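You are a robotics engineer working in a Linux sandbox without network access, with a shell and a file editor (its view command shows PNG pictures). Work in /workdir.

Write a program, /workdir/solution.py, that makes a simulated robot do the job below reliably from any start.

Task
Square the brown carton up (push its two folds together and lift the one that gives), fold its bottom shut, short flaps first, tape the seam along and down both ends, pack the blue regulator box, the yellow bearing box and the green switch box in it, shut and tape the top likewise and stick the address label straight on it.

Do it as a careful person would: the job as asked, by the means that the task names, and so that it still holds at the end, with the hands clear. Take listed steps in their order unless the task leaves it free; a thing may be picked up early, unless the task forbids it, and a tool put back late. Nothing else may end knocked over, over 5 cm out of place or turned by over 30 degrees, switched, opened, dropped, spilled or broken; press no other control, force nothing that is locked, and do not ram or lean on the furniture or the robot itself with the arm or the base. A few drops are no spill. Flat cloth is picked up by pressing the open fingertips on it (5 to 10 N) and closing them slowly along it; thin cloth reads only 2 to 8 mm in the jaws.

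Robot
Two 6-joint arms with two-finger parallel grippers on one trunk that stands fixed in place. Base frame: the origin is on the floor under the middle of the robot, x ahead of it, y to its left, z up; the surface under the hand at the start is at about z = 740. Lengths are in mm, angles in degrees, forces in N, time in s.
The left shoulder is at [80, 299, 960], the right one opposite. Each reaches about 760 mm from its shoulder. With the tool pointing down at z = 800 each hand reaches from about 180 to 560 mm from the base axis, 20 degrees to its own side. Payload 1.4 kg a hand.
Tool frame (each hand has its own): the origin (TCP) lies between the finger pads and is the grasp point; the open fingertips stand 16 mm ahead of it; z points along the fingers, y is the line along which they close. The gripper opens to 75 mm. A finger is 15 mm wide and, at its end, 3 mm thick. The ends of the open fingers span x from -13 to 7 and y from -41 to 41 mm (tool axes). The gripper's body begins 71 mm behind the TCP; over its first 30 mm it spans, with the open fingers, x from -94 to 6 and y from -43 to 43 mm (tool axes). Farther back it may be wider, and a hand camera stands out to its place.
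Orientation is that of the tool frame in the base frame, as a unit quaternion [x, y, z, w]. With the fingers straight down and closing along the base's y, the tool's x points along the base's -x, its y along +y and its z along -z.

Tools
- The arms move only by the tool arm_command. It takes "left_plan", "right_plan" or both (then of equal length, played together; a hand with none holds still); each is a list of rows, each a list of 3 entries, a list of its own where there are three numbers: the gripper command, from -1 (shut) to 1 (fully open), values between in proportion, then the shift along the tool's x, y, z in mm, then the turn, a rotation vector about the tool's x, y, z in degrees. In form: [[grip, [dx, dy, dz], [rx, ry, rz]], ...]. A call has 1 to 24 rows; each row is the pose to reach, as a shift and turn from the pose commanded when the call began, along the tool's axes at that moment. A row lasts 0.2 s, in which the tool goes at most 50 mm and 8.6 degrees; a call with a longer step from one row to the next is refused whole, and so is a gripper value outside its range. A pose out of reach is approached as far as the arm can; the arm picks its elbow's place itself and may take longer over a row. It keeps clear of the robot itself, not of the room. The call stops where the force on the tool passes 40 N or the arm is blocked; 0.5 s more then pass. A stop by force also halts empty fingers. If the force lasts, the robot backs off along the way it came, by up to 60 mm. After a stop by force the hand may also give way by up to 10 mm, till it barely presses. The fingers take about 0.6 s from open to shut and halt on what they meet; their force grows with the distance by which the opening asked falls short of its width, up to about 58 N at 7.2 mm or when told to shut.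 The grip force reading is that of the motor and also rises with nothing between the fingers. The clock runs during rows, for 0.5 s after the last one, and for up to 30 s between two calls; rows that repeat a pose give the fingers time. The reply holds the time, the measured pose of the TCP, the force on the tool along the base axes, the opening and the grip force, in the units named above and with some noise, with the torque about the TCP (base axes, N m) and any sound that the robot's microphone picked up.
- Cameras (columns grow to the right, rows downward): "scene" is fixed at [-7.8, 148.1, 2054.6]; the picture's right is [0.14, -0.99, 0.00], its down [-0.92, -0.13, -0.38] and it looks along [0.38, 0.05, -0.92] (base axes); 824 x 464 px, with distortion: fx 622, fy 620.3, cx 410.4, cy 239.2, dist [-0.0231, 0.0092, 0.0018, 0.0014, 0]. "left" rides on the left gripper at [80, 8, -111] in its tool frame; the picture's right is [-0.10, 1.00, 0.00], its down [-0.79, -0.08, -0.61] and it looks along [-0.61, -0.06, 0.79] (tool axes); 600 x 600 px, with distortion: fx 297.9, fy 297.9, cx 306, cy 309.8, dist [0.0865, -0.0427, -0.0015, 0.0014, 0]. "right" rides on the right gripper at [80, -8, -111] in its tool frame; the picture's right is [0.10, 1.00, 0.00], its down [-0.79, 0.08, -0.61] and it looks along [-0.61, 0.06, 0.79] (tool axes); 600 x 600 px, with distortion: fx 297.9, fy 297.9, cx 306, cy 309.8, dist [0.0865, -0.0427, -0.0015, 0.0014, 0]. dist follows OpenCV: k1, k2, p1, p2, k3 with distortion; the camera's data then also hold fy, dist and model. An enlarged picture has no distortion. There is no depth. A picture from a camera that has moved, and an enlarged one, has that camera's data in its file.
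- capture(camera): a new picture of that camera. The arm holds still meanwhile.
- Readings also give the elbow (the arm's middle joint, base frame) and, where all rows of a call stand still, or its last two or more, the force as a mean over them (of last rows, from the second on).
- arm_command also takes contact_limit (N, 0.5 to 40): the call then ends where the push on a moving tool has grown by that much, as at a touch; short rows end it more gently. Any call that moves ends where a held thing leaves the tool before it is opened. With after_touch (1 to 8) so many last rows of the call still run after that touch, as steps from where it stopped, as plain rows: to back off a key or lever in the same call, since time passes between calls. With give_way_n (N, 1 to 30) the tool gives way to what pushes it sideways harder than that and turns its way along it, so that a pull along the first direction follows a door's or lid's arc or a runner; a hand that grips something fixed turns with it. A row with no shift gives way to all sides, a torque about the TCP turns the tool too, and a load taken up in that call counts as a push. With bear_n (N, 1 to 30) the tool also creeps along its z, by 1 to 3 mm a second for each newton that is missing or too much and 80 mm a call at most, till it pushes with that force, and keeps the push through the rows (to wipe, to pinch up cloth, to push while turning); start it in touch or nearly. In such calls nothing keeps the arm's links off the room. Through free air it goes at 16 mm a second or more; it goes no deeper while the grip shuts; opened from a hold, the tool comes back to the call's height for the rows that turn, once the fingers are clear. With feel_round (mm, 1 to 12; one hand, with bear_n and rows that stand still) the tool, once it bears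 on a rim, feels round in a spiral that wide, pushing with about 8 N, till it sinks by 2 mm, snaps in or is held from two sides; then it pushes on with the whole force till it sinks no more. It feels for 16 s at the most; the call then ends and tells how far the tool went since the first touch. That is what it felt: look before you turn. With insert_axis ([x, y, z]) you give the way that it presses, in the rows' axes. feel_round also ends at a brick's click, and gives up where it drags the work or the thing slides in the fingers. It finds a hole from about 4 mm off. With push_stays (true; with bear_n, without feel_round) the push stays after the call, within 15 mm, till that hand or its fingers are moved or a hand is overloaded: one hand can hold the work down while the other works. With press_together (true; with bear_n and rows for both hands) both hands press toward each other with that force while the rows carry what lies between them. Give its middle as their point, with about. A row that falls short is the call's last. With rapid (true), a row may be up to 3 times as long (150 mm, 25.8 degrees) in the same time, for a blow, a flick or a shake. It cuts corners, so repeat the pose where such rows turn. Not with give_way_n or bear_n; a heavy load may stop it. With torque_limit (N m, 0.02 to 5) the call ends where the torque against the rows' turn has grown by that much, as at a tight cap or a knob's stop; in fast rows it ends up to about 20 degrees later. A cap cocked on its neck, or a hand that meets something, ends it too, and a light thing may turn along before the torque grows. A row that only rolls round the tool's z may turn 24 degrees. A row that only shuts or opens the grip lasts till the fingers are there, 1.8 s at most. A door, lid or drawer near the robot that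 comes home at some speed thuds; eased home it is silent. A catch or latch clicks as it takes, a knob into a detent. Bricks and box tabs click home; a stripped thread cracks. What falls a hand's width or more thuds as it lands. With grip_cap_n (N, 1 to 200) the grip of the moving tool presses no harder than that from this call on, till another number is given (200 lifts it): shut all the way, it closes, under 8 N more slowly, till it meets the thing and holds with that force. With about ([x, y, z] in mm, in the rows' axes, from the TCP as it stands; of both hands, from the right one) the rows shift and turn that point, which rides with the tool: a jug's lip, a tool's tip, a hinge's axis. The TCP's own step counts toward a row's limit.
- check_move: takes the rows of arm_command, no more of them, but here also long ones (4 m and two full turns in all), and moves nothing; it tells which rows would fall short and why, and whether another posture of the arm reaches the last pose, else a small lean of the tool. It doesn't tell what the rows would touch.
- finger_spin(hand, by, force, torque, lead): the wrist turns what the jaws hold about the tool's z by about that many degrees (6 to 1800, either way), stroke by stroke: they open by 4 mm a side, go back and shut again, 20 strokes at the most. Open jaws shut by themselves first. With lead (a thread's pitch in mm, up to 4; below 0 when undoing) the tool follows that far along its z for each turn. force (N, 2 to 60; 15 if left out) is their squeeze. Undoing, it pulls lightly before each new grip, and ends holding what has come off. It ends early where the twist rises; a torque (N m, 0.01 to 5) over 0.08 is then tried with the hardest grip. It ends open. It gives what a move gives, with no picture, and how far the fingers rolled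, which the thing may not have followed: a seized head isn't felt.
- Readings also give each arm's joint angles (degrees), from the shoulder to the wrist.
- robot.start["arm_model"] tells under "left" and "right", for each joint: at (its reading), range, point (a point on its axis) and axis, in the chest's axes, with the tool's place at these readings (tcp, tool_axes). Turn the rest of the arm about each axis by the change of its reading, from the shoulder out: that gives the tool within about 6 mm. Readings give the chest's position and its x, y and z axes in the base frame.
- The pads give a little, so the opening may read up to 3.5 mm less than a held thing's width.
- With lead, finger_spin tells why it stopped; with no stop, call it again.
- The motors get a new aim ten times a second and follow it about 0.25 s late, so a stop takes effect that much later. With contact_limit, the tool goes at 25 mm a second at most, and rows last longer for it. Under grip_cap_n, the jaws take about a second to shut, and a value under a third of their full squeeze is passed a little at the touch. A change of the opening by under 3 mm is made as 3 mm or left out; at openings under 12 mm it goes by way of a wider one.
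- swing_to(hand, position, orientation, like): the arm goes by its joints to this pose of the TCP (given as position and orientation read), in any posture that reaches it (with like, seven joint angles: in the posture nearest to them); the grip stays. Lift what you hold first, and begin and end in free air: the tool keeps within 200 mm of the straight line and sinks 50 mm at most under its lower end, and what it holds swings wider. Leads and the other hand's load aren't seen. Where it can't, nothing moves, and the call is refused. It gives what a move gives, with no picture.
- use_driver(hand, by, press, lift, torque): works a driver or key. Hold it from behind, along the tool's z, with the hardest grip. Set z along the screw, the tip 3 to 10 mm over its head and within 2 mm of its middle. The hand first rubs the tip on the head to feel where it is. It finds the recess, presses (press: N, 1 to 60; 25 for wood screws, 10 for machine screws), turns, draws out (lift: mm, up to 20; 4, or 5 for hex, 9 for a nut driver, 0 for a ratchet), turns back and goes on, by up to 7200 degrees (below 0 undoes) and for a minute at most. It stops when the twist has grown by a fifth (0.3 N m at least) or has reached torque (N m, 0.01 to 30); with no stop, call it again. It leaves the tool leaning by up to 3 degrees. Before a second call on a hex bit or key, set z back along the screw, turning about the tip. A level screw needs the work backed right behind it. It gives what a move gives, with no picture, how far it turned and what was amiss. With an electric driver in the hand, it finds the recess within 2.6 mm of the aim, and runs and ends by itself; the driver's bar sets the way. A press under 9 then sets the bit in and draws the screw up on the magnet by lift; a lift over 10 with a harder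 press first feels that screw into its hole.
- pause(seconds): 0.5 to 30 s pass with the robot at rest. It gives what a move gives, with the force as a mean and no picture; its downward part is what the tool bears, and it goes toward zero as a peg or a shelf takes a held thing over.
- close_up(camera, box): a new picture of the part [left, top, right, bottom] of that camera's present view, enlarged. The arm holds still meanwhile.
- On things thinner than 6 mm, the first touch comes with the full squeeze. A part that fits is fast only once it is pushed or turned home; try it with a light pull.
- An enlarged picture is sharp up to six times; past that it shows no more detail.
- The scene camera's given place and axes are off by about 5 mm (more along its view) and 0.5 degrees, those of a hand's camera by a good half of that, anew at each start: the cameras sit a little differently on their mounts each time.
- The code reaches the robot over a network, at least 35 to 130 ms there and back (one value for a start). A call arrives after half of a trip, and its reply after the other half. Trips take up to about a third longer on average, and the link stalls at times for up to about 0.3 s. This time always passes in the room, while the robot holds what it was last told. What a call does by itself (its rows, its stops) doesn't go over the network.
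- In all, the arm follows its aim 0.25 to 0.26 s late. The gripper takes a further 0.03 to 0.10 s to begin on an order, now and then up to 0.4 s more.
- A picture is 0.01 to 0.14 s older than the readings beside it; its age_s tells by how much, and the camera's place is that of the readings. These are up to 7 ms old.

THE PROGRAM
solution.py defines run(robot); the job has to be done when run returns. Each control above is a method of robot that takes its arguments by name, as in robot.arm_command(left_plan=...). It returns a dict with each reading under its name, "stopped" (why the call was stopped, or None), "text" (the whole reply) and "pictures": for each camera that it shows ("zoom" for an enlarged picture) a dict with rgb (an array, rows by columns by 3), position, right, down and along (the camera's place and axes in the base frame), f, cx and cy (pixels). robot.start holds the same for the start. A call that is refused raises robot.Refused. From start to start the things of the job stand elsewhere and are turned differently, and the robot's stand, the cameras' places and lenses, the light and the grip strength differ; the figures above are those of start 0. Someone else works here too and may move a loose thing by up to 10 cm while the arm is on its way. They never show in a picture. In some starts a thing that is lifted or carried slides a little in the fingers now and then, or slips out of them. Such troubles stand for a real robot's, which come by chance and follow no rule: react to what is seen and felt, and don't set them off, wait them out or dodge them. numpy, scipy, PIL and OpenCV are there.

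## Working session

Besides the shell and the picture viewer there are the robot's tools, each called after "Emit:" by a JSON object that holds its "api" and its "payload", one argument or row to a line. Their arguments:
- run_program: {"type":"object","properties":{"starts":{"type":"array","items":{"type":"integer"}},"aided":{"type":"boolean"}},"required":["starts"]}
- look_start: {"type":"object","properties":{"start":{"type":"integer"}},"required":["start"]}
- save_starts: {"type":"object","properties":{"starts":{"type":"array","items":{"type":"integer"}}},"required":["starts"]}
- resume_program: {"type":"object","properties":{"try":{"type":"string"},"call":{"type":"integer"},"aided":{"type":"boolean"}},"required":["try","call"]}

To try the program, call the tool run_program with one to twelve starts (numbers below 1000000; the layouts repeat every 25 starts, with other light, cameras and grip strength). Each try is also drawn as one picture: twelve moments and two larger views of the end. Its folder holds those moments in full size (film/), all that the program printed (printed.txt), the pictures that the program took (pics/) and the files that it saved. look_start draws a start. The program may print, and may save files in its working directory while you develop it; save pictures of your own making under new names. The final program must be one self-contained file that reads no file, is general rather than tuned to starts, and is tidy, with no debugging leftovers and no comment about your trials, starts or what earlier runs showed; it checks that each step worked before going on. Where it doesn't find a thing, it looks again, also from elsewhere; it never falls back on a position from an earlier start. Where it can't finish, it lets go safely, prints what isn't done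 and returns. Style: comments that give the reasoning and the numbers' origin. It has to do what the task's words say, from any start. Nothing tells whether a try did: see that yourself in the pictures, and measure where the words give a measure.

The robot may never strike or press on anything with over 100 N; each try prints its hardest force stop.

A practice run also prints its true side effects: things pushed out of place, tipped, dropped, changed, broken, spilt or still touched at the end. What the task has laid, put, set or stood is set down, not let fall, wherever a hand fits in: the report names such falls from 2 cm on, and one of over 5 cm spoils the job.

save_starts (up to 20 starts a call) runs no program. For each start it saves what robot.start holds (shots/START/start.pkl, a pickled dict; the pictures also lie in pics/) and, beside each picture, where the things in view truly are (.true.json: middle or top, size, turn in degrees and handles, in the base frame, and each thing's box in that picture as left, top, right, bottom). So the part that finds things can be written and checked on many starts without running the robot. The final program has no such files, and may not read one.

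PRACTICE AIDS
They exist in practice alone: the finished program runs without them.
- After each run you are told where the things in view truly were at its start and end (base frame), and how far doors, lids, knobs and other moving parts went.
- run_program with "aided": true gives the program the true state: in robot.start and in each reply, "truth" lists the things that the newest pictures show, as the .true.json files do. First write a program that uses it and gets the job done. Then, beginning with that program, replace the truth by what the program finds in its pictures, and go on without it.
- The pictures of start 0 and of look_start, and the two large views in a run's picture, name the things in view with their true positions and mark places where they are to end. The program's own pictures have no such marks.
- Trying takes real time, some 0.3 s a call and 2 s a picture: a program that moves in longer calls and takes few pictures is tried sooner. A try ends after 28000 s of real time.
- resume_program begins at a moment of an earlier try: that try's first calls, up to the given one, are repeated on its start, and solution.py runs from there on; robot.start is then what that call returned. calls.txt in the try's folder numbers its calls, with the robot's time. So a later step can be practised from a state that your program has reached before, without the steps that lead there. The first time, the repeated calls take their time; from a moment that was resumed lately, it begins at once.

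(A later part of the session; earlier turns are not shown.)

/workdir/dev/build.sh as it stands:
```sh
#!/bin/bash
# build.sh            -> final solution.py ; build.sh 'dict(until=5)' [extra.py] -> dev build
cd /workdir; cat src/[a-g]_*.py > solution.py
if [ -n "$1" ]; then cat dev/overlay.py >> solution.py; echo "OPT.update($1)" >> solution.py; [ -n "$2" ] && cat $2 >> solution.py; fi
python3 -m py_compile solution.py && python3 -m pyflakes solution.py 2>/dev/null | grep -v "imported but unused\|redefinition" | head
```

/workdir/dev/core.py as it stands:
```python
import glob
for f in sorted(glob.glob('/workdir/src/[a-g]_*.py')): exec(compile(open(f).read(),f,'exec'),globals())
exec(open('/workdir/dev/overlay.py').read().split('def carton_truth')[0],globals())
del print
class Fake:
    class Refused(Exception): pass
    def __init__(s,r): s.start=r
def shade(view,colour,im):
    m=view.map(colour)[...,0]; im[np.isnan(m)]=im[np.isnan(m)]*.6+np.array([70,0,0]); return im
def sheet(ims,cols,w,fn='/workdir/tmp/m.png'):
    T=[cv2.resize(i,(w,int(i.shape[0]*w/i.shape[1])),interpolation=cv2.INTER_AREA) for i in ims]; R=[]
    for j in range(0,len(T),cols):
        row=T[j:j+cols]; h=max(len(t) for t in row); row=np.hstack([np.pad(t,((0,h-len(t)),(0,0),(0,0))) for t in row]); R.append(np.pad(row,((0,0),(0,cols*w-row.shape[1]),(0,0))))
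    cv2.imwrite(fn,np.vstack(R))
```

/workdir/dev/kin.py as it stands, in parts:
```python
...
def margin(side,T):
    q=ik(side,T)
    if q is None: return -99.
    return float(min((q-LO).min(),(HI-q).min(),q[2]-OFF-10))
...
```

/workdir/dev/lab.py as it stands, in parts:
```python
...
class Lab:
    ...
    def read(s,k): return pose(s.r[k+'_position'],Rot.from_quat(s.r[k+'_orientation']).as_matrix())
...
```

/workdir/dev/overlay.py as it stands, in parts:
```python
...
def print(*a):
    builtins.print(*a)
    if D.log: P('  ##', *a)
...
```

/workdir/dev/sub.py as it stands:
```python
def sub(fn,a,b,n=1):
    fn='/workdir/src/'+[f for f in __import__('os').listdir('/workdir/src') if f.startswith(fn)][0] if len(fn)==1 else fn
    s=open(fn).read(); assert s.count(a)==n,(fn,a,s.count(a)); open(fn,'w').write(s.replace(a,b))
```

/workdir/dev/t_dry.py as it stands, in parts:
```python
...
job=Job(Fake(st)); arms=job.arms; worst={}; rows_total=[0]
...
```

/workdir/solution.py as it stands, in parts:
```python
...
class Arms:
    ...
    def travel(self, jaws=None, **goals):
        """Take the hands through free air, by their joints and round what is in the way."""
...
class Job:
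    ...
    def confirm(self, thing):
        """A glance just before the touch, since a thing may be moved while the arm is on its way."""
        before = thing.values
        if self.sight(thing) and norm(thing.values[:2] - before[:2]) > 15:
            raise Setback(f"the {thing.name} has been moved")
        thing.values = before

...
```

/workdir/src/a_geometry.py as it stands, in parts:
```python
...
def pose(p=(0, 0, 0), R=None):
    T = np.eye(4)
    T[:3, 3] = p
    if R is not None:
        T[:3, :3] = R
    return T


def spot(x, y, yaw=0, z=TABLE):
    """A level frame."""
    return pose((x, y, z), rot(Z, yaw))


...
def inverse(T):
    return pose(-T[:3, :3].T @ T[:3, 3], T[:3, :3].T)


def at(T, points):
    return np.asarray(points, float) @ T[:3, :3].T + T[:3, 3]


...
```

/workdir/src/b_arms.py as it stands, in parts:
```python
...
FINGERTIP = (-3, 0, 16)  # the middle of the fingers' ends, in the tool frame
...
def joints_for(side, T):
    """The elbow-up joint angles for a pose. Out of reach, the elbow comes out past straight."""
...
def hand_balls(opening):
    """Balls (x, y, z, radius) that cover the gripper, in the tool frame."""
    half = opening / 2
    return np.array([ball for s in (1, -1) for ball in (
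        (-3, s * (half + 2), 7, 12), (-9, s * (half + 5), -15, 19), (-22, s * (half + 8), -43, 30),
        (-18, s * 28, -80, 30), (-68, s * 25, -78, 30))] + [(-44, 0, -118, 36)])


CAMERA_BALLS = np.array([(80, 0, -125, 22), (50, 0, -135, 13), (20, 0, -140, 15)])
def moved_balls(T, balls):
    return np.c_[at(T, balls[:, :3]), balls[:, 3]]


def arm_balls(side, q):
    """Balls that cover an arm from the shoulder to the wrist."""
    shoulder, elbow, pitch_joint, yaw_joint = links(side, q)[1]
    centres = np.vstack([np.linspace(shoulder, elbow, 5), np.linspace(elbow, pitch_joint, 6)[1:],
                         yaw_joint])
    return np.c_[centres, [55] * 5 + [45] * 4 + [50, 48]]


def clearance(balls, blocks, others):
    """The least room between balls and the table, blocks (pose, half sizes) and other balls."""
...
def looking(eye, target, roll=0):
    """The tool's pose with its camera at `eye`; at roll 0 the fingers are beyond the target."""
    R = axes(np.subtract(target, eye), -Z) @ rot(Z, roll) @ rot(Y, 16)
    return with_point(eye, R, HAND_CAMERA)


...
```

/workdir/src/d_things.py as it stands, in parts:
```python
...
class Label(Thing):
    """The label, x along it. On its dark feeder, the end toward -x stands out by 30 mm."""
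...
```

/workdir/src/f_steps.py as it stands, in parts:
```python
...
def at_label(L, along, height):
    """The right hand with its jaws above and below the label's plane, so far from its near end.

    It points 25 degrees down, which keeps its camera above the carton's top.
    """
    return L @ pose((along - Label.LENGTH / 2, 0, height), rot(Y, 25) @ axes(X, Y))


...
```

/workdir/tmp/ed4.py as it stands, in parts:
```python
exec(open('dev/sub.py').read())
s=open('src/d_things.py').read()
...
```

```bash
cd /workdir; sed -n '830p;863p' src/f_steps.py; cat > tmp/t6.py <<'E'
exec(open('/workdir/dev/core.py').read())
for x in 405,440:
  S=spot(x,230,0,845); middle=S@spot(0,0,90,0)
  R=at_label(middle,30,105)
  for eye,tg in (((145,0,230),(20,0,70)),((145,0,245),(20,0,70)),((160,0,235),(20,0,70)),((165,0,245),(30,0,70))):
    L=looking(at(middle,eye),at(middle,tg))
    def B(side,T,o,extra): return np.vstack([moved_balls(T,np.vstack([hand_balls(o),CAMERA_BALLS,extra])),arm_balls(side,joints_for(side,T))])
    car=moved_balls(inverse(at_label(pose(),0,0)),Label.balls)
    print(x,eye,round(margin('left',L)),round(margin('right',R)),round(clearance(B('left',L,75,np.zeros((0,4))),[],B('right',R,0,car))),round(clearance(B('left',L,75,np.zeros((0,4))),[],B('right',R,0,np.zeros((0,4))))), at(inverse(middle)@L,FINGERTIP),at(inverse(middle)@R,FINGERTIP))
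E
python3 tmp/t6.py; grep -a "label_offset" runs/087_start3/log.txt runs/087_start14/log.txt | cut -c1-220
```

```text
    arms.travel(right=at_label(middle, 30, 105), jaws={"left": 75},
    arms.move(left=[thumb(35, 10), thumb(35, 0), thumb(35, 0, 8)], speed=50)
405 (145, 0, 230) 6 41 17 47 [ 20.5   0.  143.3] [-12.5  -3.   98.2]
405 (145, 0, 245) 3 41 25 55 [ 24.3   0.  153.1] [-12.5  -3.   98.2]
405 (160, 0, 235) 2 41 25 61 [ 32.1   0.  153.4] [-12.5  -3.   98.2]
405 (165, 0, 245) 1 41 30 70 [ 41.    0.  157.6] [-12.5  -3.   98.2]
440 (145, 0, 230) 2 26 17 47 [ 20.5   0.  143.3] [-12.5  -3.   98.2]
440 (145, 0, 245) -1 26 25 55 [ 24.3   0.  153.1] [-12.5  -3.   98.2]
440 (160, 0, 235) -1 26 25 61 [ 32.1   0.  153.4] [-12.5  -3.   98.2]
440 (165, 0, 245) -3 26 30 70 [ 41.    0.  157.6] [-12.5  -3.   98.2]
runs/087_start3/log.txt:    69 label_offset:2084 r tip[397 174 852] e[-0 -1  3] r[-0 -0 -0] F[-4 -4  2] o0.2 | l tip[392 208 894] e[-3  0 -0] r[-0 -0 -0] F[-2  1  0] o75.0
runs/087_start3/log.txt:    73 label_offset:2090 l tip[ 288  251 1031] e[1 1 2] r[ 1 -0 -0] F[2 1 2] o75.0
runs/087_start14/log.txt:    70 label_offset:2084 r tip[468 149 853] e[ 0 -2  4] r[-0 -0 -0] F[ 2  0 -1] o0.2 | l tip[461 184 896] e[-3  0  2] r[-0 -0 -0] F[-7  1 -1] o75.0
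runs/087_start14/log.txt:    74 label_offset:2090 l tip[ 288  252 1030] e[1 1 1] r[ 1 -0 -0] F[0 0 2] o75.0
```

```bash
cd /workdir; python3 - <<'E'
exec(open('dev/sub.py').read())
sub('f','''    arms.travel(right=at_label(middle, 30, 105), jaws={"left": 75},
                left=looking(at(middle, (145, 0, 230)), at(middle, (20, 0, 70))))
    job.confirm(job.carton)
''','''    arms.travel(right=at_label(middle, 30, 105))
    arms.travel(left=looking(at(middle, (145, 0, 230)), at(middle, (20, 0, 70))), jaws={"left": 75})
''')
E
timeout 200 python3 dev/t_dry.py 17 2>&1 | cut -c1-200 | tail -22; dev/build.sh; mkdir -p src_090; cp src/*.py src_090/; tail -5 solution.py; grep -n "import\|open(\|truth\|pickle" solution.py; du -sh runs; df -h /workdir | tail -1
```

```text
layout 17 edge None C [459. 202.  12.] L [754. -70.  11.] gun [ 500 -220   10] [553. 502.  19.] [620. 359. 168.] [710. 410. 107.]
room left 7:square_up:292 carton (1, 20, 25)
margin left 8:stand_up:344 (1.0, array([ 57.,  34.,  48.,  87., 120., -21.]), 'off', array([0., 0.]))
margin left 8:stand_up:350 (-16.7, array([ 36.,  63.,  12.,  83., 113., -43.]), 'off', array([12.,  0.]))
margin left 8:stand_up:352 (-19.3, array([ 35.,  63.,   9.,  83., 112., -45.]), 'off', array([22.,  0.]))
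room left 10:look:107 carton (-24, 0, 35)
room left 12:look:107 carton (3, 0, 31)
margin left 12:place:400 (-18.0, array([ 12.,  65.,  11.,  81.,  38., -45.]), 'off', array([17.,  0.]))
room left 15:grip:79 beyond (-3, 22, 23)
room left 15:put_box_down:743 beyond (5, 0, 12)
room right 15:look:107 carton (0, 0, 36)
margin left 17:draw_nearer:718 (-8.4, array([-10.,  85.,  20.,  25.,  90.,   0.]), 'off', array([4., 0.]))
room left 17:pack:776 carton (-1, 48, 49)
room left 19:look:107 carton (-22, 0, 32)
arms 24:stick_label:862 -30
17 b[553 502  19]:t-55c15 b[553 502  19]:t-55c15 b[416 400   0]:t0c0 place[421. 147.] y[620 359 168]:t0c10 g[710 410 107]:none g[710 410 107]:none g[611 393 107]:t0c-10
robot time 1119.0
            del parts[part]
        job.arms.rest()
    except (Unfinished, Setback) as reason:
        print(f"Stopped at {reason}. Not done: {', '.join(parts) or 'nothing'}.")
        job.recover()
14:import copy
15:import itertools
17:import cv2
18:import numpy as np
19:from scipy.spatial.transform import Rotation
4.2G	runs
/dev/vda        252G  5.8G   76G   8% /
```

Emit:
{"api": "run_program", "payload": {
  "starts": [113,114,115,116,119,120,121,122,123,124,125,128],
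  "aided": false
}}

```text
start 113: the program ran to its end; ended at 1440 s after 836 calls; force stops 0; side effects: none; picture: runs/090_start113/film.png
truly, at the start (base frame, mm): brown carton middle [454.0, 168.0, 742.0], turned -81.0 degrees; blue regulator box middle [299.0, 330.0, 760.0], turned -7.0 degrees; brown carton inside top [410.0, 161.0, 828.0], turned -81.0 degrees; yellow bearing box middle [342.0, 458.0, 755.0], turned -66.0 degrees; green switch box middle [424.0, 339.0, 757.0], turned -6.0 degrees; address label middle [725.0, -47.0, 815.0], turned -98.0 degrees; brown carton back bottom flap middle [388.0, -15.0, 752.0], turned to 0.0 degrees (shut 90.0, open 0.0); brown carton front bottom flap middle [361.0, 153.0, 742.0], turned to 0.0 degrees (shut 90.0, open 0.0); brown carton left bottom flap middle [360.0, 188.0, 749.0], turned to 0.0 degrees (shut 90.0, open 0.0); brown carton back wall middle [481.0, 0.0, 752.0], turned to 178.0 degrees (shut 90.0, open 0.0); brown carton left wall middle [449.0, 203.0, 749.0], turned to 2.0 degrees (shut 90.0, open 0.0); red tape gun middle [409.0, -246.0, 769.0], turned 5.0 degrees; brown carton back top flap middle [573.0, 15.0, 752.0], turned to 0.0 degrees (shut 90.0, open 0.0); brown carton left top flap middle [537.0, 217.0, 749.0], turned to 0.0 degrees (shut 90.0, open 0.0); brown carton front top flap middle [547.0, 182.0, 742.0], turned to 0.0 degrees (shut 90.0, open 0.0); boxed table fan middle [455.0, 725.0, 820.0], turned -90.0 degrees
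truly, at the end (base frame, mm): brown carton middle [497.0, 236.0, 792.0], turned -89.0 degrees; address label middle [365.0, 233.0, 845.0], turned 1.0 degrees; brown carton back top flap middle [366.0, 230.0, 843.0], turned to 90.2 degrees (shut 90.0, open 0.0); brown carton left top flap middle [410.0, 311.0, 838.0], turned to 92.0 degrees (shut 90.0, open 0.0); brown carton back wall middle [323.0, 229.0, 792.0], turned to 91.6 degrees (shut 90.0, open 0.0); brown carton front top flap middle [453.0, 235.0, 843.0], turned to 90.3 degrees (shut 90.0, open 0.0); brown carton right top flap middle [410.0, 154.0, 839.0], turned to 90.4 degrees (shut 90.0, open 0.0); brown carton left wall middle [408.0, 354.0, 792.0], turned to 88.4 degrees (shut 90.0, open 0.0); red tape gun middle [409.0, -249.0, 769.0], turned 5.0 degrees; brown carton back bottom flap middle [366.0, 230.0, 742.0], turned to 90.0 degrees (shut 90.0, open 0.0); brown carton right wall middle [412.0, 111.0, 792.0], turned to 88.4 degrees (shut 90.0, open 0.0)
truly, parts that move: brown carton back bottom flap turns from 90 (shut) to 0 (open) degrees: 0 at the start, -12.9 to 90.4 on the way, 90 at the end; brown carton front bottom flap turns from 90 (shut) to 0 (open) degrees: 0 at the start, 0 to 90.4 on the way, 90 at the end; brown carton left bottom flap turns from 90 (shut) to 0 (open) degrees: 0 at the start, 0 to 153.4 on the way, 89.7 at the end; brown carton back wall turns from 90 (shut) to 0 (open) degrees: 178 at the start, 45 to 178 on the way, 91.6 at the end; brown carton left wall turns from 90 (shut) to 0 (open) degrees: 2 at the start, 2 to 135 on the way, 88.4 at the end; brown carton back top flap turns from 90 (shut) to 0 (open) degrees: 0 at the start, -2.1 to 90.3 on the way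, 90.2 at the end; brown carton left top flap turns from 90 (shut) to 0 (open) degrees: 0 at the start, -1.6 to 153 on the way, 92 at the end; brown carton front top flap turns from 90 (shut) to 0 (open) degrees: 0 at the start, -0.1 to 90.4 on the way, 90.3 at the end
tape: the tape does not take hold
tape: the arm stopped: stopped in row 4 (right hand): the held thing left the tool; the commanded pose is now the measured one
the tape gun has slipped out of the fingers

start 114: the program ran to its end; ended at 1438 s after 802 calls; force stops 0; side effects: none; picture: runs/090_start114/film.png
truly, at the start (base frame, mm): brown carton middle [477.0, 150.0, 742.0], turned -82.0 degrees; blue regulator box middle [294.0, 389.0, 760.0], turned 112.0 degrees; brown carton inside top [433.0, 144.0, 828.0], turned -82.0 degrees; yellow bearing box middle [452.0, 474.0, 755.0], turned 107.0 degrees; green switch box middle [540.0, 398.0, 757.0], turned -144.0 degrees; address label middle [686.0, -78.0, 815.0], turned -94.0 degrees; brown carton back bottom flap middle [406.0, -31.0, 752.0], turned to 0.0 degrees (shut 90.0, open 0.0); brown carton left bottom flap middle [383.0, 173.0, 749.0], turned to 0.0 degrees (shut 90.0, open 0.0); brown carton front bottom flap middle [384.0, 138.0, 742.0], turned to 0.0 degrees (shut 90.0, open 0.0); brown carton left wall middle [472.0, 185.0, 749.0], turned to 2.0 degrees (shut 90.0, open 0.0); brown carton back wall middle [499.0, -19.0, 752.0], turned to 178.0 degrees (shut 90.0, open 0.0); red tape gun middle [420.0, -239.0, 769.0], turned 14.0 degrees; brown carton left top flap middle [562.0, 196.0, 749.0], turned to 0.0 degrees (shut 90.0, open 0.0); brown carton front top flap middle [570.0, 162.0, 742.0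], turned to 0.0 degrees (shut 90.0, open 0.0); brown carton back top flap middle [592.0, -6.0, 752.0], turned to 0.0 degrees (shut 90.0, open 0.0); boxed table fan middle [455.0, 725.0, 820.0], turned -90.0 degrees
truly, at the end (base frame, mm): brown carton middle [503.0, 222.0, 792.0], turned -90.0 degrees; address label middle [414.0, -62.0, 741.0], turned 11.0 degrees; brown carton back top flap middle [373.0, 221.0, 843.0], turned to 90.3 degrees (shut 90.0, open 0.0); brown carton left top flap middle [416.0, 300.0, 837.0], turned to 92.4 degrees (shut 90.0, open 0.0); brown carton back wall middle [330.0, 221.0, 792.0], turned to 90.3 degrees (shut 90.0, open 0.0); brown carton front top flap middle [460.0, 222.0, 843.0], turned to 90.3 degrees (shut 90.0, open 0.0); brown carton right top flap middle [417.0, 143.0, 838.0], turned to 90.9 degrees (shut 90.0, open 0.0); brown carton left wall middle [416.0, 343.0, 792.0], turned to 89.7 degrees (shut 90.0, open 0.0); red tape gun middle [413.0, -241.0, 769.0], turned 14.0 degrees; brown carton right wall middle [417.0, 100.0, 792.0], turned to 89.7 degrees (shut 90.0, open 0.0)
truly, parts that move: brown carton back bottom flap turns from 90 (shut) to 0 (open) degrees: 0 at the start, -12.1 to 90.5 on the way, 90 at the end; brown carton left bottom flap turns from 90 (shut) to 0 (open) degrees: 0 at the start, 0 to 153.5 on the way, 89.7 at the end; brown carton front bottom flap turns from 90 (shut) to 0 (open) degrees: 0 at the start, 0 to 90.5 on the way, 90 at the end; brown carton left wall turns from 90 (shut) to 0 (open) degrees: 2 at the start, 2 to 135 on the way, 89.7 at the end; brown carton back wall turns from 90 (shut) to 0 (open) degrees: 178 at the start, 45 to 178 on the way, 90.3 at the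 end; brown carton left top flap turns from 90 (shut) to 0 (open) degrees: 0 at the start, -2 to 153.1 on the way, 92.4 at the end; brown carton front top flap turns from 90 (shut) to 0 (open) degrees: 0 at the start, -0.7 to 90.5 on the way, 90.3 at the end; brown carton back top flap turns from 90 (shut) to 0 (open) degrees: 0 at the start, -2 to 90.5 on the way, 90.3 at the end

start 115: the program ran to its end; ended at 1418 s after 811 calls; force stops 0; side effects: none; picture: runs/090_start115/film.png
truly, at the start (base frame, mm): brown carton middle [415.0, 187.0, 742.0], turned -71.0 degrees; blue regulator box middle [413.0, 441.0, 760.0], turned 48.0 degrees; brown carton inside top [373.0, 172.0, 828.0], turned -71.0 degrees; yellow bearing box middle [657.0, 326.0, 755.0], turned 72.0 degrees; green switch box middle [611.0, 522.0, 757.0], turned 148.0 degrees; address label middle [726.0, -35.0, 815.0], turned -91.0 degrees; brown carton back bottom flap middle [382.0, -5.0, 752.0], turned to 0.0 degrees (shut 90.0, open 0.0); brown carton left bottom flap middle [318.0, 190.0, 749.0], turned to 0.0 degrees (shut 90.0, open 0.0); brown carton front bottom flap middle [326.0, 156.0, 742.0], turned to 0.0 degrees (shut 90.0, open 0.0); brown carton back wall middle [471.0, 26.0, 752.0], turned to 178.0 degrees (shut 90.0, open 0.0); brown carton left wall middle [403.0, 220.0, 749.0], turned to 2.0 degrees (shut 90.0, open 0.0); red tape gun middle [472.0, -173.0, 769.0], turned 2.0 degrees; brown carton left top flap middle [488.0, 249.0, 749.0], turned to 0.0 degrees (shut 90.0, open 0.0); brown carton back top flap middle [559.0, 57.0, 752.0], turned to 0.0 degrees (shut 90.0, open 0.0); brown carton front top flap middle [503.0, 218.0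, 742.0], turned to 0.0 degrees (shut 90.0, open 0.0)
truly, at the end (base frame, mm): brown carton middle [494.0, 227.0, 792.0], turned -90.0 degrees; address label middle [363.0, 230.0, 845.0], turned 1.0 degrees; brown carton back top flap middle [363.0, 224.0, 843.0], turned to 90.2 degrees (shut 90.0, open 0.0); brown carton left top flap middle [408.0, 304.0, 838.0], turned to 92.0 degrees (shut 90.0, open 0.0); brown carton back wall middle [320.0, 224.0, 792.0], turned to 91.4 degrees (shut 90.0, open 0.0); brown carton front top flap middle [450.0, 227.0, 843.0], turned to 90.3 degrees (shut 90.0, open 0.0); brown carton right top flap middle [406.0, 147.0, 839.0], turned to 90.5 degrees (shut 90.0, open 0.0); brown carton left wall middle [407.0, 347.0, 792.0], turned to 88.6 degrees (shut 90.0, open 0.0); brown carton back bottom flap middle [363.0, 224.0, 742.0], turned to 90.0 degrees (shut 90.0, open 0.0); brown carton right wall middle [406.0, 104.0, 792.0], turned to 88.6 degrees (shut 90.0, open 0.0); red tape gun middle [469.0, -174.0, 769.0], turned 2.0 degrees
truly, parts that move: brown carton back bottom flap turns from 90 (shut) to 0 (open) degrees: 0 at the start, -12.6 to 90.4 on the way, 90 at the end; brown carton left bottom flap turns from 90 (shut) to 0 (open) degrees: 0 at the start, 0 to 153.6 on the way, 89.7 at the end; brown carton front bottom flap turns from 90 (shut) to 0 (open) degrees: 0 at the start, 0 to 90.4 on the way, 90 at the end; brown carton back wall turns from 90 (shut) to 0 (open) degrees: 178 at the start, 45 to 178 on the way, 91.4 at the end; brown carton left wall turns from 90 (shut) to 0 (open) degrees: 2 at the start, 2 to 135 on the way, 88.6 at the end; brown carton left top flap turns from 90 (shut) to 0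 (open) degrees: 0 at the start, -1.2 to 153.1 on the way, 92 at the end; brown carton back top flap turns from 90 (shut) to 0 (open) degrees: 0 at the start, -1.5 to 90.4 on the way, 90.2 at the end; brown carton front top flap turns from 90 (shut) to 0 (open) degrees: 0 at the start, -0.6 to 90.4 on the way, 90.3 at the end

start 116: the program ran to its end; ended at 1410 s after 809 calls; force stops 0; side effects: none; picture: runs/090_start116/film.png
truly, at the start (base frame, mm): brown carton middle [505.0, 225.0, 742.0], turned -90.0 degrees; blue regulator box middle [698.0, 502.0, 760.0], turned -147.0 degrees; brown carton inside top [460.0, 225.0, 828.0], turned -90.0 degrees; yellow bearing box middle [546.0, 391.0, 755.0], turned -114.0 degrees; green switch box middle [712.0, 397.0, 757.0], turned -68.0 degrees; address label middle [740.0, -10.0, 815.0], turned -90.0 degrees; brown carton back bottom flap middle [411.0, 55.0, 752.0], turned to 0.0 degrees (shut 90.0, open 0.0); brown carton right bottom flap middle [415.0, 20.0, 745.0], turned to -0.0 degrees (shut 90.0, open 0.0); brown carton left bottom flap middle [415.0, 260.0, 749.0], turned to 0.0 degrees (shut 90.0, open 0.0); brown carton front bottom flap middle [411.0, 225.0, 742.0], turned to 0.0 degrees (shut 90.0, open 0.0); brown carton back wall middle [505.0, 55.0, 752.0], turned to 178.0 degrees (shut 90.0, open 0.0); brown carton left wall middle [505.0, 260.0, 749.0], turned to 2.0 degrees (shut 90.0, open 0.0); brown carton back top flap middle [599.0, 55.0, 752.0], turned to 0.0 degrees (shut 90.0, open 0.0); brown carton left top flap middle [595.0, 260.0, 749.0], turned to 0.0 degrees (shut 90.0, open 0.0); brown carton front top flap middle [599.0, 225.0, 742.0],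 turned to 0.0 degrees (shut 90.0, open 0.0); red tape gun middle [549.0, -196.0, 769.0], turned 10.0 degrees
truly, at the end (base frame, mm): brown carton middle [500.0, 214.0, 792.0], turned -90.0 degrees; address label middle [370.0, 217.0, 845.0], turned 0.0 degrees; brown carton back top flap middle [369.0, 215.0, 843.0], turned to 90.3 degrees (shut 90.0, open 0.0); brown carton left top flap middle [413.0, 293.0, 838.0], turned to 92.0 degrees (shut 90.0, open 0.0); brown carton back wall middle [326.0, 216.0, 792.0], turned to 89.7 degrees (shut 90.0, open 0.0); brown carton front top flap middle [456.0, 214.0, 843.0], turned to 90.3 degrees (shut 90.0, open 0.0); brown carton right top flap middle [413.0, 136.0, 839.0], turned to 90.6 degrees (shut 90.0, open 0.0); brown carton left wall middle [413.0, 337.0, 792.0], turned to 90.3 degrees (shut 90.0, open 0.0); brown carton right wall middle [412.0, 93.0, 792.0], turned to 90.3 degrees (shut 90.0, open 0.0); red tape gun middle [542.0, -206.0, 769.0], turned 10.0 degrees
truly, parts that move: brown carton back bottom flap turns from 90 (shut) to 0 (open) degrees: 0 at the start, -13.3 to 90.4 on the way, 90 at the end; brown carton right bottom flap turns from 90 (shut) to 0 (open) degrees: -0 at the start, -0 to 150.4 on the way, 89.7 at the end; brown carton left bottom flap turns from 90 (shut) to 0 (open) degrees: 0 at the start, 0 to 152.6 on the way, 89.7 at the end; brown carton front bottom flap turns from 90 (shut) to 0 (open) degrees: 0 at the start, -1.3 to 90.4 on the way, 90 at the end; brown carton back wall turns from 90 (shut) to 0 (open) degrees: 178 at the start, 45 to 178 on the way, 89.7 at the end; brown carton left wall turns from 90 (shut) to 0 (open) degrees: 2 at the start, 2 to 135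 on the way, 90.3 at the end; brown carton back top flap turns from 90 (shut) to 0 (open) degrees: 0 at the start, -1.6 to 90.4 on the way, 90.3 at the end; brown carton left top flap turns from 90 (shut) to 0 (open) degrees: 0 at the start, -0.2 to 153 on the way, 92 at the end

start 119: the program ran to its end; ended at 1420 s after 810 calls; force stops 0; side effects: none; picture: runs/090_start119/film.png
truly, at the start (base frame, mm): blue regulator box middle [438.0, 477.0, 760.0], turned -26.0 degrees; brown carton inside top [429.0, 200.0, 828.0], turned -70.0 degrees; yellow bearing box middle [539.0, 416.0, 755.0], turned 109.0 degrees; green switch box middle [655.0, 438.0, 757.0], turned -166.0 degrees; address label middle [740.0, 0.0, 815.0], turned -105.0 degrees; brown carton back bottom flap middle [441.0, 24.0, 752.0], turned to 0.0 degrees (shut 90.0, open 0.0); brown carton right bottom flap middle [457.0, -8.0, 745.0], turned to -0.0 degrees (shut 90.0, open 0.0); brown carton front bottom flap middle [383.0, 183.0, 742.0], turned to 0.0 degrees (shut 90.0, open 0.0); brown carton left bottom flap middle [374.0, 218.0, 749.0], turned to 0.0 degrees (shut 90.0, open 0.0); red tape gun middle [486.0, -162.0, 769.0], turned 19.0 degrees; brown carton back wall middle [529.0, 56.0, 752.0], turned to 178.0 degrees (shut 90.0, open 0.0); brown carton left wall middle [459.0, 248.0, 749.0], turned to 2.0 degrees (shut 90.0, open 0.0); brown carton back top flap middle [617.0, 88.0, 752.0], turned to 0.0 degrees (shut 90.0, open 0.0); brown carton front top flap middle [559.0, 248.0, 742.0], turned to 0.0 degrees (shut 90.0, open 0.0); brown carton left top flap middle [543.0, 279.0, 749.0], turned to 0.0 degrees (shut 90.0, open 0.0)
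truly, at the end (base frame, mm): brown carton middle [491.0, 241.0, 792.0], turned -88.0 degrees; address label middle [362.0, 243.0, 845.0], turned 3.0 degrees; brown carton back top flap middle [361.0, 235.0, 843.0], turned to 90.3 degrees (shut 90.0, open 0.0); brown carton left top flap middle [401.0, 315.0, 837.0], turned to 93.0 degrees (shut 90.0, open 0.0); brown carton back wall middle [318.0, 233.0, 792.0], turned to 90.3 degrees (shut 90.0, open 0.0); brown carton front top flap middle [448.0, 239.0, 843.0], turned to 90.4 degrees (shut 90.0, open 0.0); brown carton right top flap middle [408.0, 158.0, 838.0], turned to 91.4 degrees (shut 90.0, open 0.0); brown carton left wall middle [399.0, 359.0, 792.0], turned to 89.7 degrees (shut 90.0, open 0.0); brown carton right wall middle [410.0, 115.0, 792.0], turned to 89.7 degrees (shut 90.0, open 0.0); red tape gun middle [485.0, -161.0, 769.0], turned 19.0 degrees
truly, parts that move: brown carton back bottom flap turns from 90 (shut) to 0 (open) degrees: 0 at the start, -12.3 to 90.5 on the way, 90 at the end; brown carton right bottom flap turns from 90 (shut) to 0 (open) degrees: -0 at the start, -0 to 149.6 on the way, 89.7 at the end; brown carton front bottom flap turns from 90 (shut) to 0 (open) degrees: 0 at the start, 0 to 90.5 on the way, 90 at the end; brown carton left bottom flap turns from 90 (shut) to 0 (open) degrees: 0 at the start, -0.1 to 153.8 on the way, 89.7 at the end; brown carton back wall turns from 90 (shut) to 0 (open) degrees: 178 at the start, 45 to 178 on the way, 90.3 at the end; brown carton left wall turns from 90 (shut) to 0 (open) degrees: 2 at the start, 2 to 135 on the way, 89.7 at the end; brown carton back top flap turns from 90 (shut) to 0 (open) degrees: 0 at the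 start, -1.3 to 90.5 on the way, 90.3 at the end; brown carton front top flap turns from 90 (shut) to 0 (open) degrees: 0 at the start, -0.5 to 90.6 on the way, 90.4 at the end
return_gun: the arm stopped: stopped in row 6 (right hand): the held thing left the tool; the commanded pose is now the measured one
the tape gun has slipped out of the fingers

start 120: the program ran to its end; ended at 1467 s after 818 calls; force stops 0; side effects: none; picture: runs/090_start120/film.png
truly, at the start (base frame, mm): brown carton middle [377.0, 165.0, 742.0], turned -68.0 degrees; blue regulator box middle [323.0, 453.0, 760.0], turned 159.0 degrees; brown carton inside top [336.0, 149.0, 828.0], turned -68.0 degrees; yellow bearing box middle [486.0, 378.0, 755.0], turned 78.0 degrees; green switch box middle [597.0, 474.0, 757.0], turned -150.0 degrees; address label middle [646.0, -55.0, 815.0], turned -98.0 degrees; brown carton back bottom flap middle [353.0, -27.0, 752.0], turned to 0.0 degrees (shut 90.0, open 0.0); brown carton front bottom flap middle [290.0, 130.0, 742.0], turned to 0.0 degrees (shut 90.0, open 0.0); brown carton left bottom flap middle [281.0, 164.0, 749.0], turned to 0.0 degrees (shut 90.0, open 0.0); brown carton back wall middle [441.0, 7.0, 752.0], turned to 178.0 degrees (shut 90.0, open 0.0); brown carton left wall middle [364.0, 198.0, 749.0], turned to 2.0 degrees (shut 90.0, open 0.0); brown carton back top flap middle [528.0, 42.0, 752.0], turned to 0.0 degrees (shut 90.0, open 0.0); brown carton left top flap middle [448.0, 231.0, 749.0], turned to 0.0 degrees (shut 90.0, open 0.0); brown carton front top flap middle [465.0, 200.0, 742.0], turned to 0.0 degrees (shut 90.0, open 0.0); red tape gun middle [452.0, -246.0,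 769.0], turned 15.0 degrees; boxed table fan middle [455.0, 725.0, 820.0], turned -90.0 degrees
truly, at the end (base frame, mm): brown carton middle [499.0, 239.0, 792.0], turned -88.0 degrees; address label middle [367.0, 239.0, 845.0], turned 4.0 degrees; brown carton back top flap middle [368.0, 233.0, 843.0], turned to 90.3 degrees (shut 90.0, open 0.0); brown carton left top flap middle [409.0, 314.0, 837.0], turned to 92.8 degrees (shut 90.0, open 0.0); brown carton back wall middle [325.0, 232.0, 792.0], turned to 90.3 degrees (shut 90.0, open 0.0); brown carton front top flap middle [456.0, 238.0, 843.0], turned to 90.4 degrees (shut 90.0, open 0.0); brown carton right top flap middle [415.0, 157.0, 838.0], turned to 91.3 degrees (shut 90.0, open 0.0); brown carton left wall middle [407.0, 357.0, 792.0], turned to 89.7 degrees (shut 90.0, open 0.0); brown carton right wall middle [417.0, 114.0, 792.0], turned to 89.7 degrees (shut 90.0, open 0.0); red tape gun middle [450.0, -244.0, 769.0], turned 15.0 degrees
truly, parts that move: brown carton back bottom flap turns from 90 (shut) to 0 (open) degrees: 0 at the start, -13 to 90.5 on the way, 90 at the end; brown carton front bottom flap turns from 90 (shut) to 0 (open) degrees: 0 at the start, 0 to 90.6 on the way, 90 at the end; brown carton left bottom flap turns from 90 (shut) to 0 (open) degrees: 0 at the start, -0.1 to 153.6 on the way, 89.7 at the end; brown carton back wall turns from 90 (shut) to 0 (open) degrees: 178 at the start, 45 to 178 on the way, 90.3 at the end; brown carton left wall turns from 90 (shut) to 0 (open) degrees: 2 at the start, 2 to 135 on the way, 89.7 at the end; brown carton back top flap turns from 90 (shut) to 0 (open) degrees: 0 at the start, -1.5 to 90.5 on the way, 90.3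 at the end; brown carton left top flap turns from 90 (shut) to 0 (open) degrees: 0 at the start, -2.7 to 153.7 on the way, 92.8 at the end; brown carton front top flap turns from 90 (shut) to 0 (open) degrees: 0 at the start, -0.9 to 90.6 on the way, 90.4 at the end

start 121: the program ran to its end; ended at 1457 s after 840 calls; force stops 0; side effects: none; picture: runs/090_start121/film.png
truly, at the start (base frame, mm): blue regulator box middle [385.0, 535.0, 760.0], turned 139.0 degrees; brown carton inside top [410.0, 275.0, 828.0], turned -90.0 degrees; yellow bearing box middle [634.0, 413.0, 755.0], turned 7.0 degrees; green switch box middle [631.0, 235.0, 757.0], turned -80.0 degrees; address label middle [690.0, 40.0, 815.0], turned -90.0 degrees; brown carton left bottom flap middle [365.0, 310.0, 749.0], turned to 0.0 degrees (shut 90.0, open 0.0); brown carton front bottom flap middle [361.0, 275.0, 742.0], turned to 0.0 degrees (shut 90.0, open 0.0); brown carton left wall middle [455.0, 310.0, 749.0], turned to 2.0 degrees (shut 90.0, open 0.0); brown carton back bottom flap middle [361.0, 105.0, 752.0], turned to 0.0 degrees (shut 90.0, open 0.0); red tape gun middle [499.0, -146.0, 769.0], turned 10.0 degrees; brown carton right bottom flap middle [365.0, 70.0, 745.0], turned to -0.0 degrees (shut 90.0, open 0.0); brown carton back wall middle [455.0, 105.0, 752.0], turned to 178.0 degrees (shut 90.0, open 0.0); brown carton left top flap middle [545.0, 310.0, 749.0], turned to 0.0 degrees (shut 90.0, open 0.0); brown carton front top flap middle [549.0, 275.0, 742.0], turned to 0.0 degrees (shut 90.0, open 0.0); brown carton right wall middle [455.0, 70.0, 745.0], turned to 2.0 degrees (shut 90.0, open 0.0); brown carton back top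 flap middle [549.0, 105.0, 752.0], turned to 0.0 degrees (shut 90.0, open 0.0)
truly, at the end (base frame, mm): brown carton middle [481.0, 233.0, 792.0], turned -89.0 degrees; address label middle [351.0, 229.0, 845.0], turned 2.0 degrees; brown carton back top flap middle [350.0, 227.0, 843.0], turned to 90.3 degrees (shut 90.0, open 0.0); brown carton left top flap middle [392.0, 308.0, 838.0], turned to 91.9 degrees (shut 90.0, open 0.0); brown carton back wall middle [307.0, 226.0, 792.0], turned to 90.8 degrees (shut 90.0, open 0.0); brown carton front top flap middle [437.0, 232.0, 843.0], turned to 90.3 degrees (shut 90.0, open 0.0); brown carton right top flap middle [395.0, 151.0, 839.0], turned to 90.3 degrees (shut 90.0, open 0.0); brown carton left wall middle [391.0, 351.0, 792.0], turned to 89.2 degrees (shut 90.0, open 0.0); brown carton right wall middle [397.0, 108.0, 792.0], turned to 89.2 degrees (shut 90.0, open 0.0); red tape gun middle [495.0, -147.0, 769.0], turned 10.0 degrees
truly, parts that move: brown carton left bottom flap turns from 90 (shut) to 0 (open) degrees: 0 at the start, 0 to 153.1 on the way, 89.7 at the end; brown carton front bottom flap turns from 90 (shut) to 0 (open) degrees: 0 at the start, 0 to 90.4 on the way, 90 at the end; brown carton left wall turns from 90 (shut) to 0 (open) degrees: 2 at the start, 2 to 135 on the way, 89.2 at the end; brown carton back bottom flap turns from 90 (shut) to 0 (open) degrees: 0 at the start, -12.7 to 90.4 on the way, 90 at the end; brown carton right bottom flap turns from 90 (shut) to 0 (open) degrees: -0 at the start, -0 to 150 on the way, 89.7 at the end; brown carton back wall turns from 90 (shut) to 0 (open) degrees: 178 at the start, 45 to 178 on the way, 90.8 at the end; brown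 carton left top flap turns from 90 (shut) to 0 (open) degrees: 0 at the start, -0.5 to 152.3 on the way, 91.9 at the end; brown carton front top flap turns from 90 (shut) to 0 (open) degrees: 0 at the start, 0 to 90.4 on the way, 90.3 at the end

start 122: the program ran to its end; ended at 1511 s after 866 calls; force stops 0; side effects: none; picture: runs/090_start122/film.png
truly, at the start (base frame, mm): brown carton middle [515.0, 141.0, 742.0], turned -77.0 degrees; blue regulator box middle [451.0, 342.0, 760.0], turned -110.0 degrees; brown carton inside top [471.0, 131.0, 828.0], turned -77.0 degrees; yellow bearing box middle [477.0, 521.0, 755.0], turned 34.0 degrees; green switch box middle [633.0, 327.0, 757.0], turned -16.0 degrees; address label middle [765.0, -58.0, 815.0], turned -93.0 degrees; brown carton front bottom flap middle [423.0, 121.0, 742.0], turned to 0.0 degrees (shut 90.0, open 0.0); brown carton back bottom flap middle [460.0, -45.0, 752.0], turned to 0.0 degrees (shut 90.0, open 0.0); brown carton left bottom flap middle [420.0, 156.0, 749.0], turned to 0.0 degrees (shut 90.0, open 0.0); brown carton right bottom flap middle [472.0, -79.0, 745.0], turned to -0.0 degrees (shut 90.0, open 0.0); brown carton left wall middle [507.0, 175.0, 749.0], turned to 2.0 degrees (shut 90.0, open 0.0); brown carton back wall middle [552.0, -25.0, 752.0], turned to 178.0 degrees (shut 90.0, open 0.0); brown carton left top flap middle [595.0, 195.0, 749.0], turned to 0.0 degrees (shut 90.0, open 0.0); brown carton front top flap middle [607.0, 161.0, 742.0], turned to 0.0 degrees (shut 90.0, open 0.0); red tape gun middle [536.0, -214.0, 769.0], turned -6.0 degrees; brown carton back top flap middle [644.0, -4.0, 752.0], turned to 0.0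 degrees (shut 90.0, open 0.0)
truly, at the end (base frame, mm): brown carton middle [483.0, 237.0, 792.0], turned -89.0 degrees; address label middle [348.0, 243.0, 845.0], turned 2.0 degrees; brown carton back top flap middle [352.0, 234.0, 843.0], turned to 90.3 degrees (shut 90.0, open 0.0); brown carton left top flap middle [394.0, 314.0, 838.0], turned to 92.1 degrees (shut 90.0, open 0.0); brown carton back wall middle [309.0, 233.0, 792.0], turned to 89.9 degrees (shut 90.0, open 0.0); brown carton front top flap middle [439.0, 236.0, 843.0], turned to 90.3 degrees (shut 90.0, open 0.0); brown carton right top flap middle [398.0, 156.0, 838.0], turned to 91.0 degrees (shut 90.0, open 0.0); brown carton left wall middle [393.0, 357.0, 792.0], turned to 90.1 degrees (shut 90.0, open 0.0); brown carton right wall middle [399.0, 113.0, 792.0], turned to 90.1 degrees (shut 90.0, open 0.0); red tape gun middle [532.0, -214.0, 769.0], turned -6.0 degrees
truly, parts that move: brown carton front bottom flap turns from 90 (shut) to 0 (open) degrees: 0 at the start, 0 to 90.5 on the way, 90 at the end; brown carton back bottom flap turns from 90 (shut) to 0 (open) degrees: 0 at the start, -13.3 to 90.5 on the way, 90 at the end; brown carton left bottom flap turns from 90 (shut) to 0 (open) degrees: 0 at the start, -0.1 to 153.4 on the way, 89.7 at the end; brown carton right bottom flap turns from 90 (shut) to 0 (open) degrees: -0 at the start, -0 to 150 on the way, 89.7 at the end; brown carton left wall turns from 90 (shut) to 0 (open) degrees: 2 at the start, 2 to 135 on the way, 90.1 at the end; brown carton back wall turns from 90 (shut) to 0 (open) degrees: 178 at the start, 45 to 178 on the way, 89.9 at the end; brown carton left top flap turns from 90 (shut) to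 0 (open) degrees: 0 at the start, -1.9 to 152.7 on the way, 92.1 at the end; brown carton front top flap turns from 90 (shut) to 0 (open) degrees: 0 at the start, -0.7 to 90.5 on the way, 90.3 at the end
pack: the green switch box has been moved
fold_long_flap: the arm stopped: stopped in row 23 (left hand): the arm was blocked (hand on something outside); the commanded pose is now the measured one

start 123: the program ran to its end; ended at 273 s after 171 calls; force stops 0; side effects: none; picture: runs/090_start123/film.png
truly, at the start (base frame, mm): brown carton middle [463.0, 139.0, 742.0], turned -85.0 degrees; blue regulator box middle [408.0, 494.0, 760.0], turned 54.0 degrees; brown carton inside top [419.0, 135.0, 828.0], turned -85.0 degrees; yellow bearing box middle [472.0, 391.0, 755.0], turned -160.0 degrees; green switch box middle [538.0, 320.0, 757.0], turned -3.0 degrees; address label middle [752.0, -72.0, 815.0], turned -70.0 degrees; brown carton back bottom flap middle [386.0, -39.0, 752.0], turned to 0.0 degrees (shut 90.0, open 0.0); brown carton front bottom flap middle [370.0, 130.0, 742.0], turned to 0.0 degrees (shut 90.0, open 0.0); brown carton back wall middle [479.0, -30.0, 752.0], turned to 178.0 degrees (shut 90.0, open 0.0); brown carton left bottom flap middle [370.0, 166.0, 749.0], turned to 0.0 degrees (shut 90.0, open 0.0); red tape gun middle [456.0, -226.0, 769.0], turned 8.0 degrees; brown carton left wall middle [460.0, 174.0, 749.0], turned to 2.0 degrees (shut 90.0, open 0.0); brown carton back top flap middle [573.0, -21.0, 752.0], turned to 0.0 degrees (shut 90.0, open 0.0); brown carton front top flap middle [556.0, 148.0, 742.0], turned to 0.0 degrees (shut 90.0, open 0.0); brown carton left top flap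 middle [549.0, 183.0, 749.0], turned to 0.0 degrees (shut 90.0, open 0.0); boxed table fan middle [505.0, 725.0, 820.0], turned -90.0 degrees
truly, at the end (base frame, mm): brown carton middle [463.0, 139.0, 742.0], turned -85.0 degrees; blue regulator box middle [408.0, 494.0, 760.0], turned 54.0 degrees; brown carton inside top [419.0, 135.0, 828.0], turned -85.0 degrees; yellow bearing box middle [472.0, 391.0, 755.0], turned -160.0 degrees; green switch box middle [538.0, 320.0, 757.0], turned -3.0 degrees; address label middle [752.0, -72.0, 815.0], turned -70.0 degrees; brown carton left bottom flap middle [370.0, 166.0, 749.0], turned to 0.0 degrees (shut 90.0, open 0.0); brown carton front bottom flap middle [370.0, 130.0, 742.0], turned to 0.0 degrees (shut 90.0, open 0.0); red tape gun middle [456.0, -226.0, 769.0], turned 8.0 degrees; brown carton left wall middle [460.0, 174.0, 749.0], turned to 2.0 degrees (shut 90.0, open 0.0); brown carton right bottom flap middle [393.0, -73.0, 745.0], turned to -0.0 degrees (shut 90.0, open 0.0); brown carton back bottom flap middle [386.0, -39.0, 752.0], turned to 0.0 degrees (shut 90.0, open 0.0); brown carton left top flap middle [549.0, 183.0, 749.0], turned to 0.0 degrees (shut 90.0, open 0.0); brown carton right wall middle [482.0, -65.0, 745.0], turned to 2.0 degrees (shut 90.0, open 0.0); brown carton front top flap middle [556.0, 148.0, 742.0], turned to 0.0 degrees (shut 90.0, open 0.0); brown carton back wall middle [479.0, -30.0, 752.0], turned to 178.0 degrees (shut 90.0, open 0.0)
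truly, parts that move: brown carton back bottom flap turns from 90 (shut) to 0 (open) degrees: 0 at the start, 0 to 0 on the way, 0 at the end; brown carton front bottom flap turns from 90 (shut) to 0 (open) degrees: 0 at the start, 0 to 0 on the way, 0 at the end; brown carton back wall turns from 90 (shut) to 0 (open) degrees: 178 at the start, 178 to 178 on the way, 178 at the end; brown carton left bottom flap turns from 90 (shut) to 0 (open) degrees: 0 at the start, 0 to 0 on the way, 0 at the end; brown carton left wall turns from 90 (shut) to 0 (open) degrees: 2 at the start, 2 to 2 on the way, 2 at the end; brown carton back top flap turns from 90 (shut) to 0 (open) degrees: 0 at the start, 0 to 0 on the way, 0 at the end; brown carton front top flap turns from 90 (shut) to 0 (open) degrees: 0 at the start, 0 to 0 on the way, 0 at the end; brown carton left top flap turns from 90 (shut) to 0 (open) degrees: 0 at the start, 0 to 0 on the way, 0 at the end
calibrate: the pictures of the carton disagree
calibrate: the pictures of the carton disagree
calibrate: the pictures of the carton disagree
calibrate: the pictures of the carton disagree
calibrate: the pictures of the carton disagree
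calibrate: the pictures of the carton disagree
calibrate: the pictures of the carton disagree
Stopped at calibrate. Not done: square the carton up, fold its bottom shut, tape its bottom, pack the boxes, fold its top shut, tape its top, stick the label on, put the tape gun back.

start 124: the program ran to its end; ended at 1467 s after 852 calls; force stops 0; side effects: none; picture: runs/090_start124/film.png
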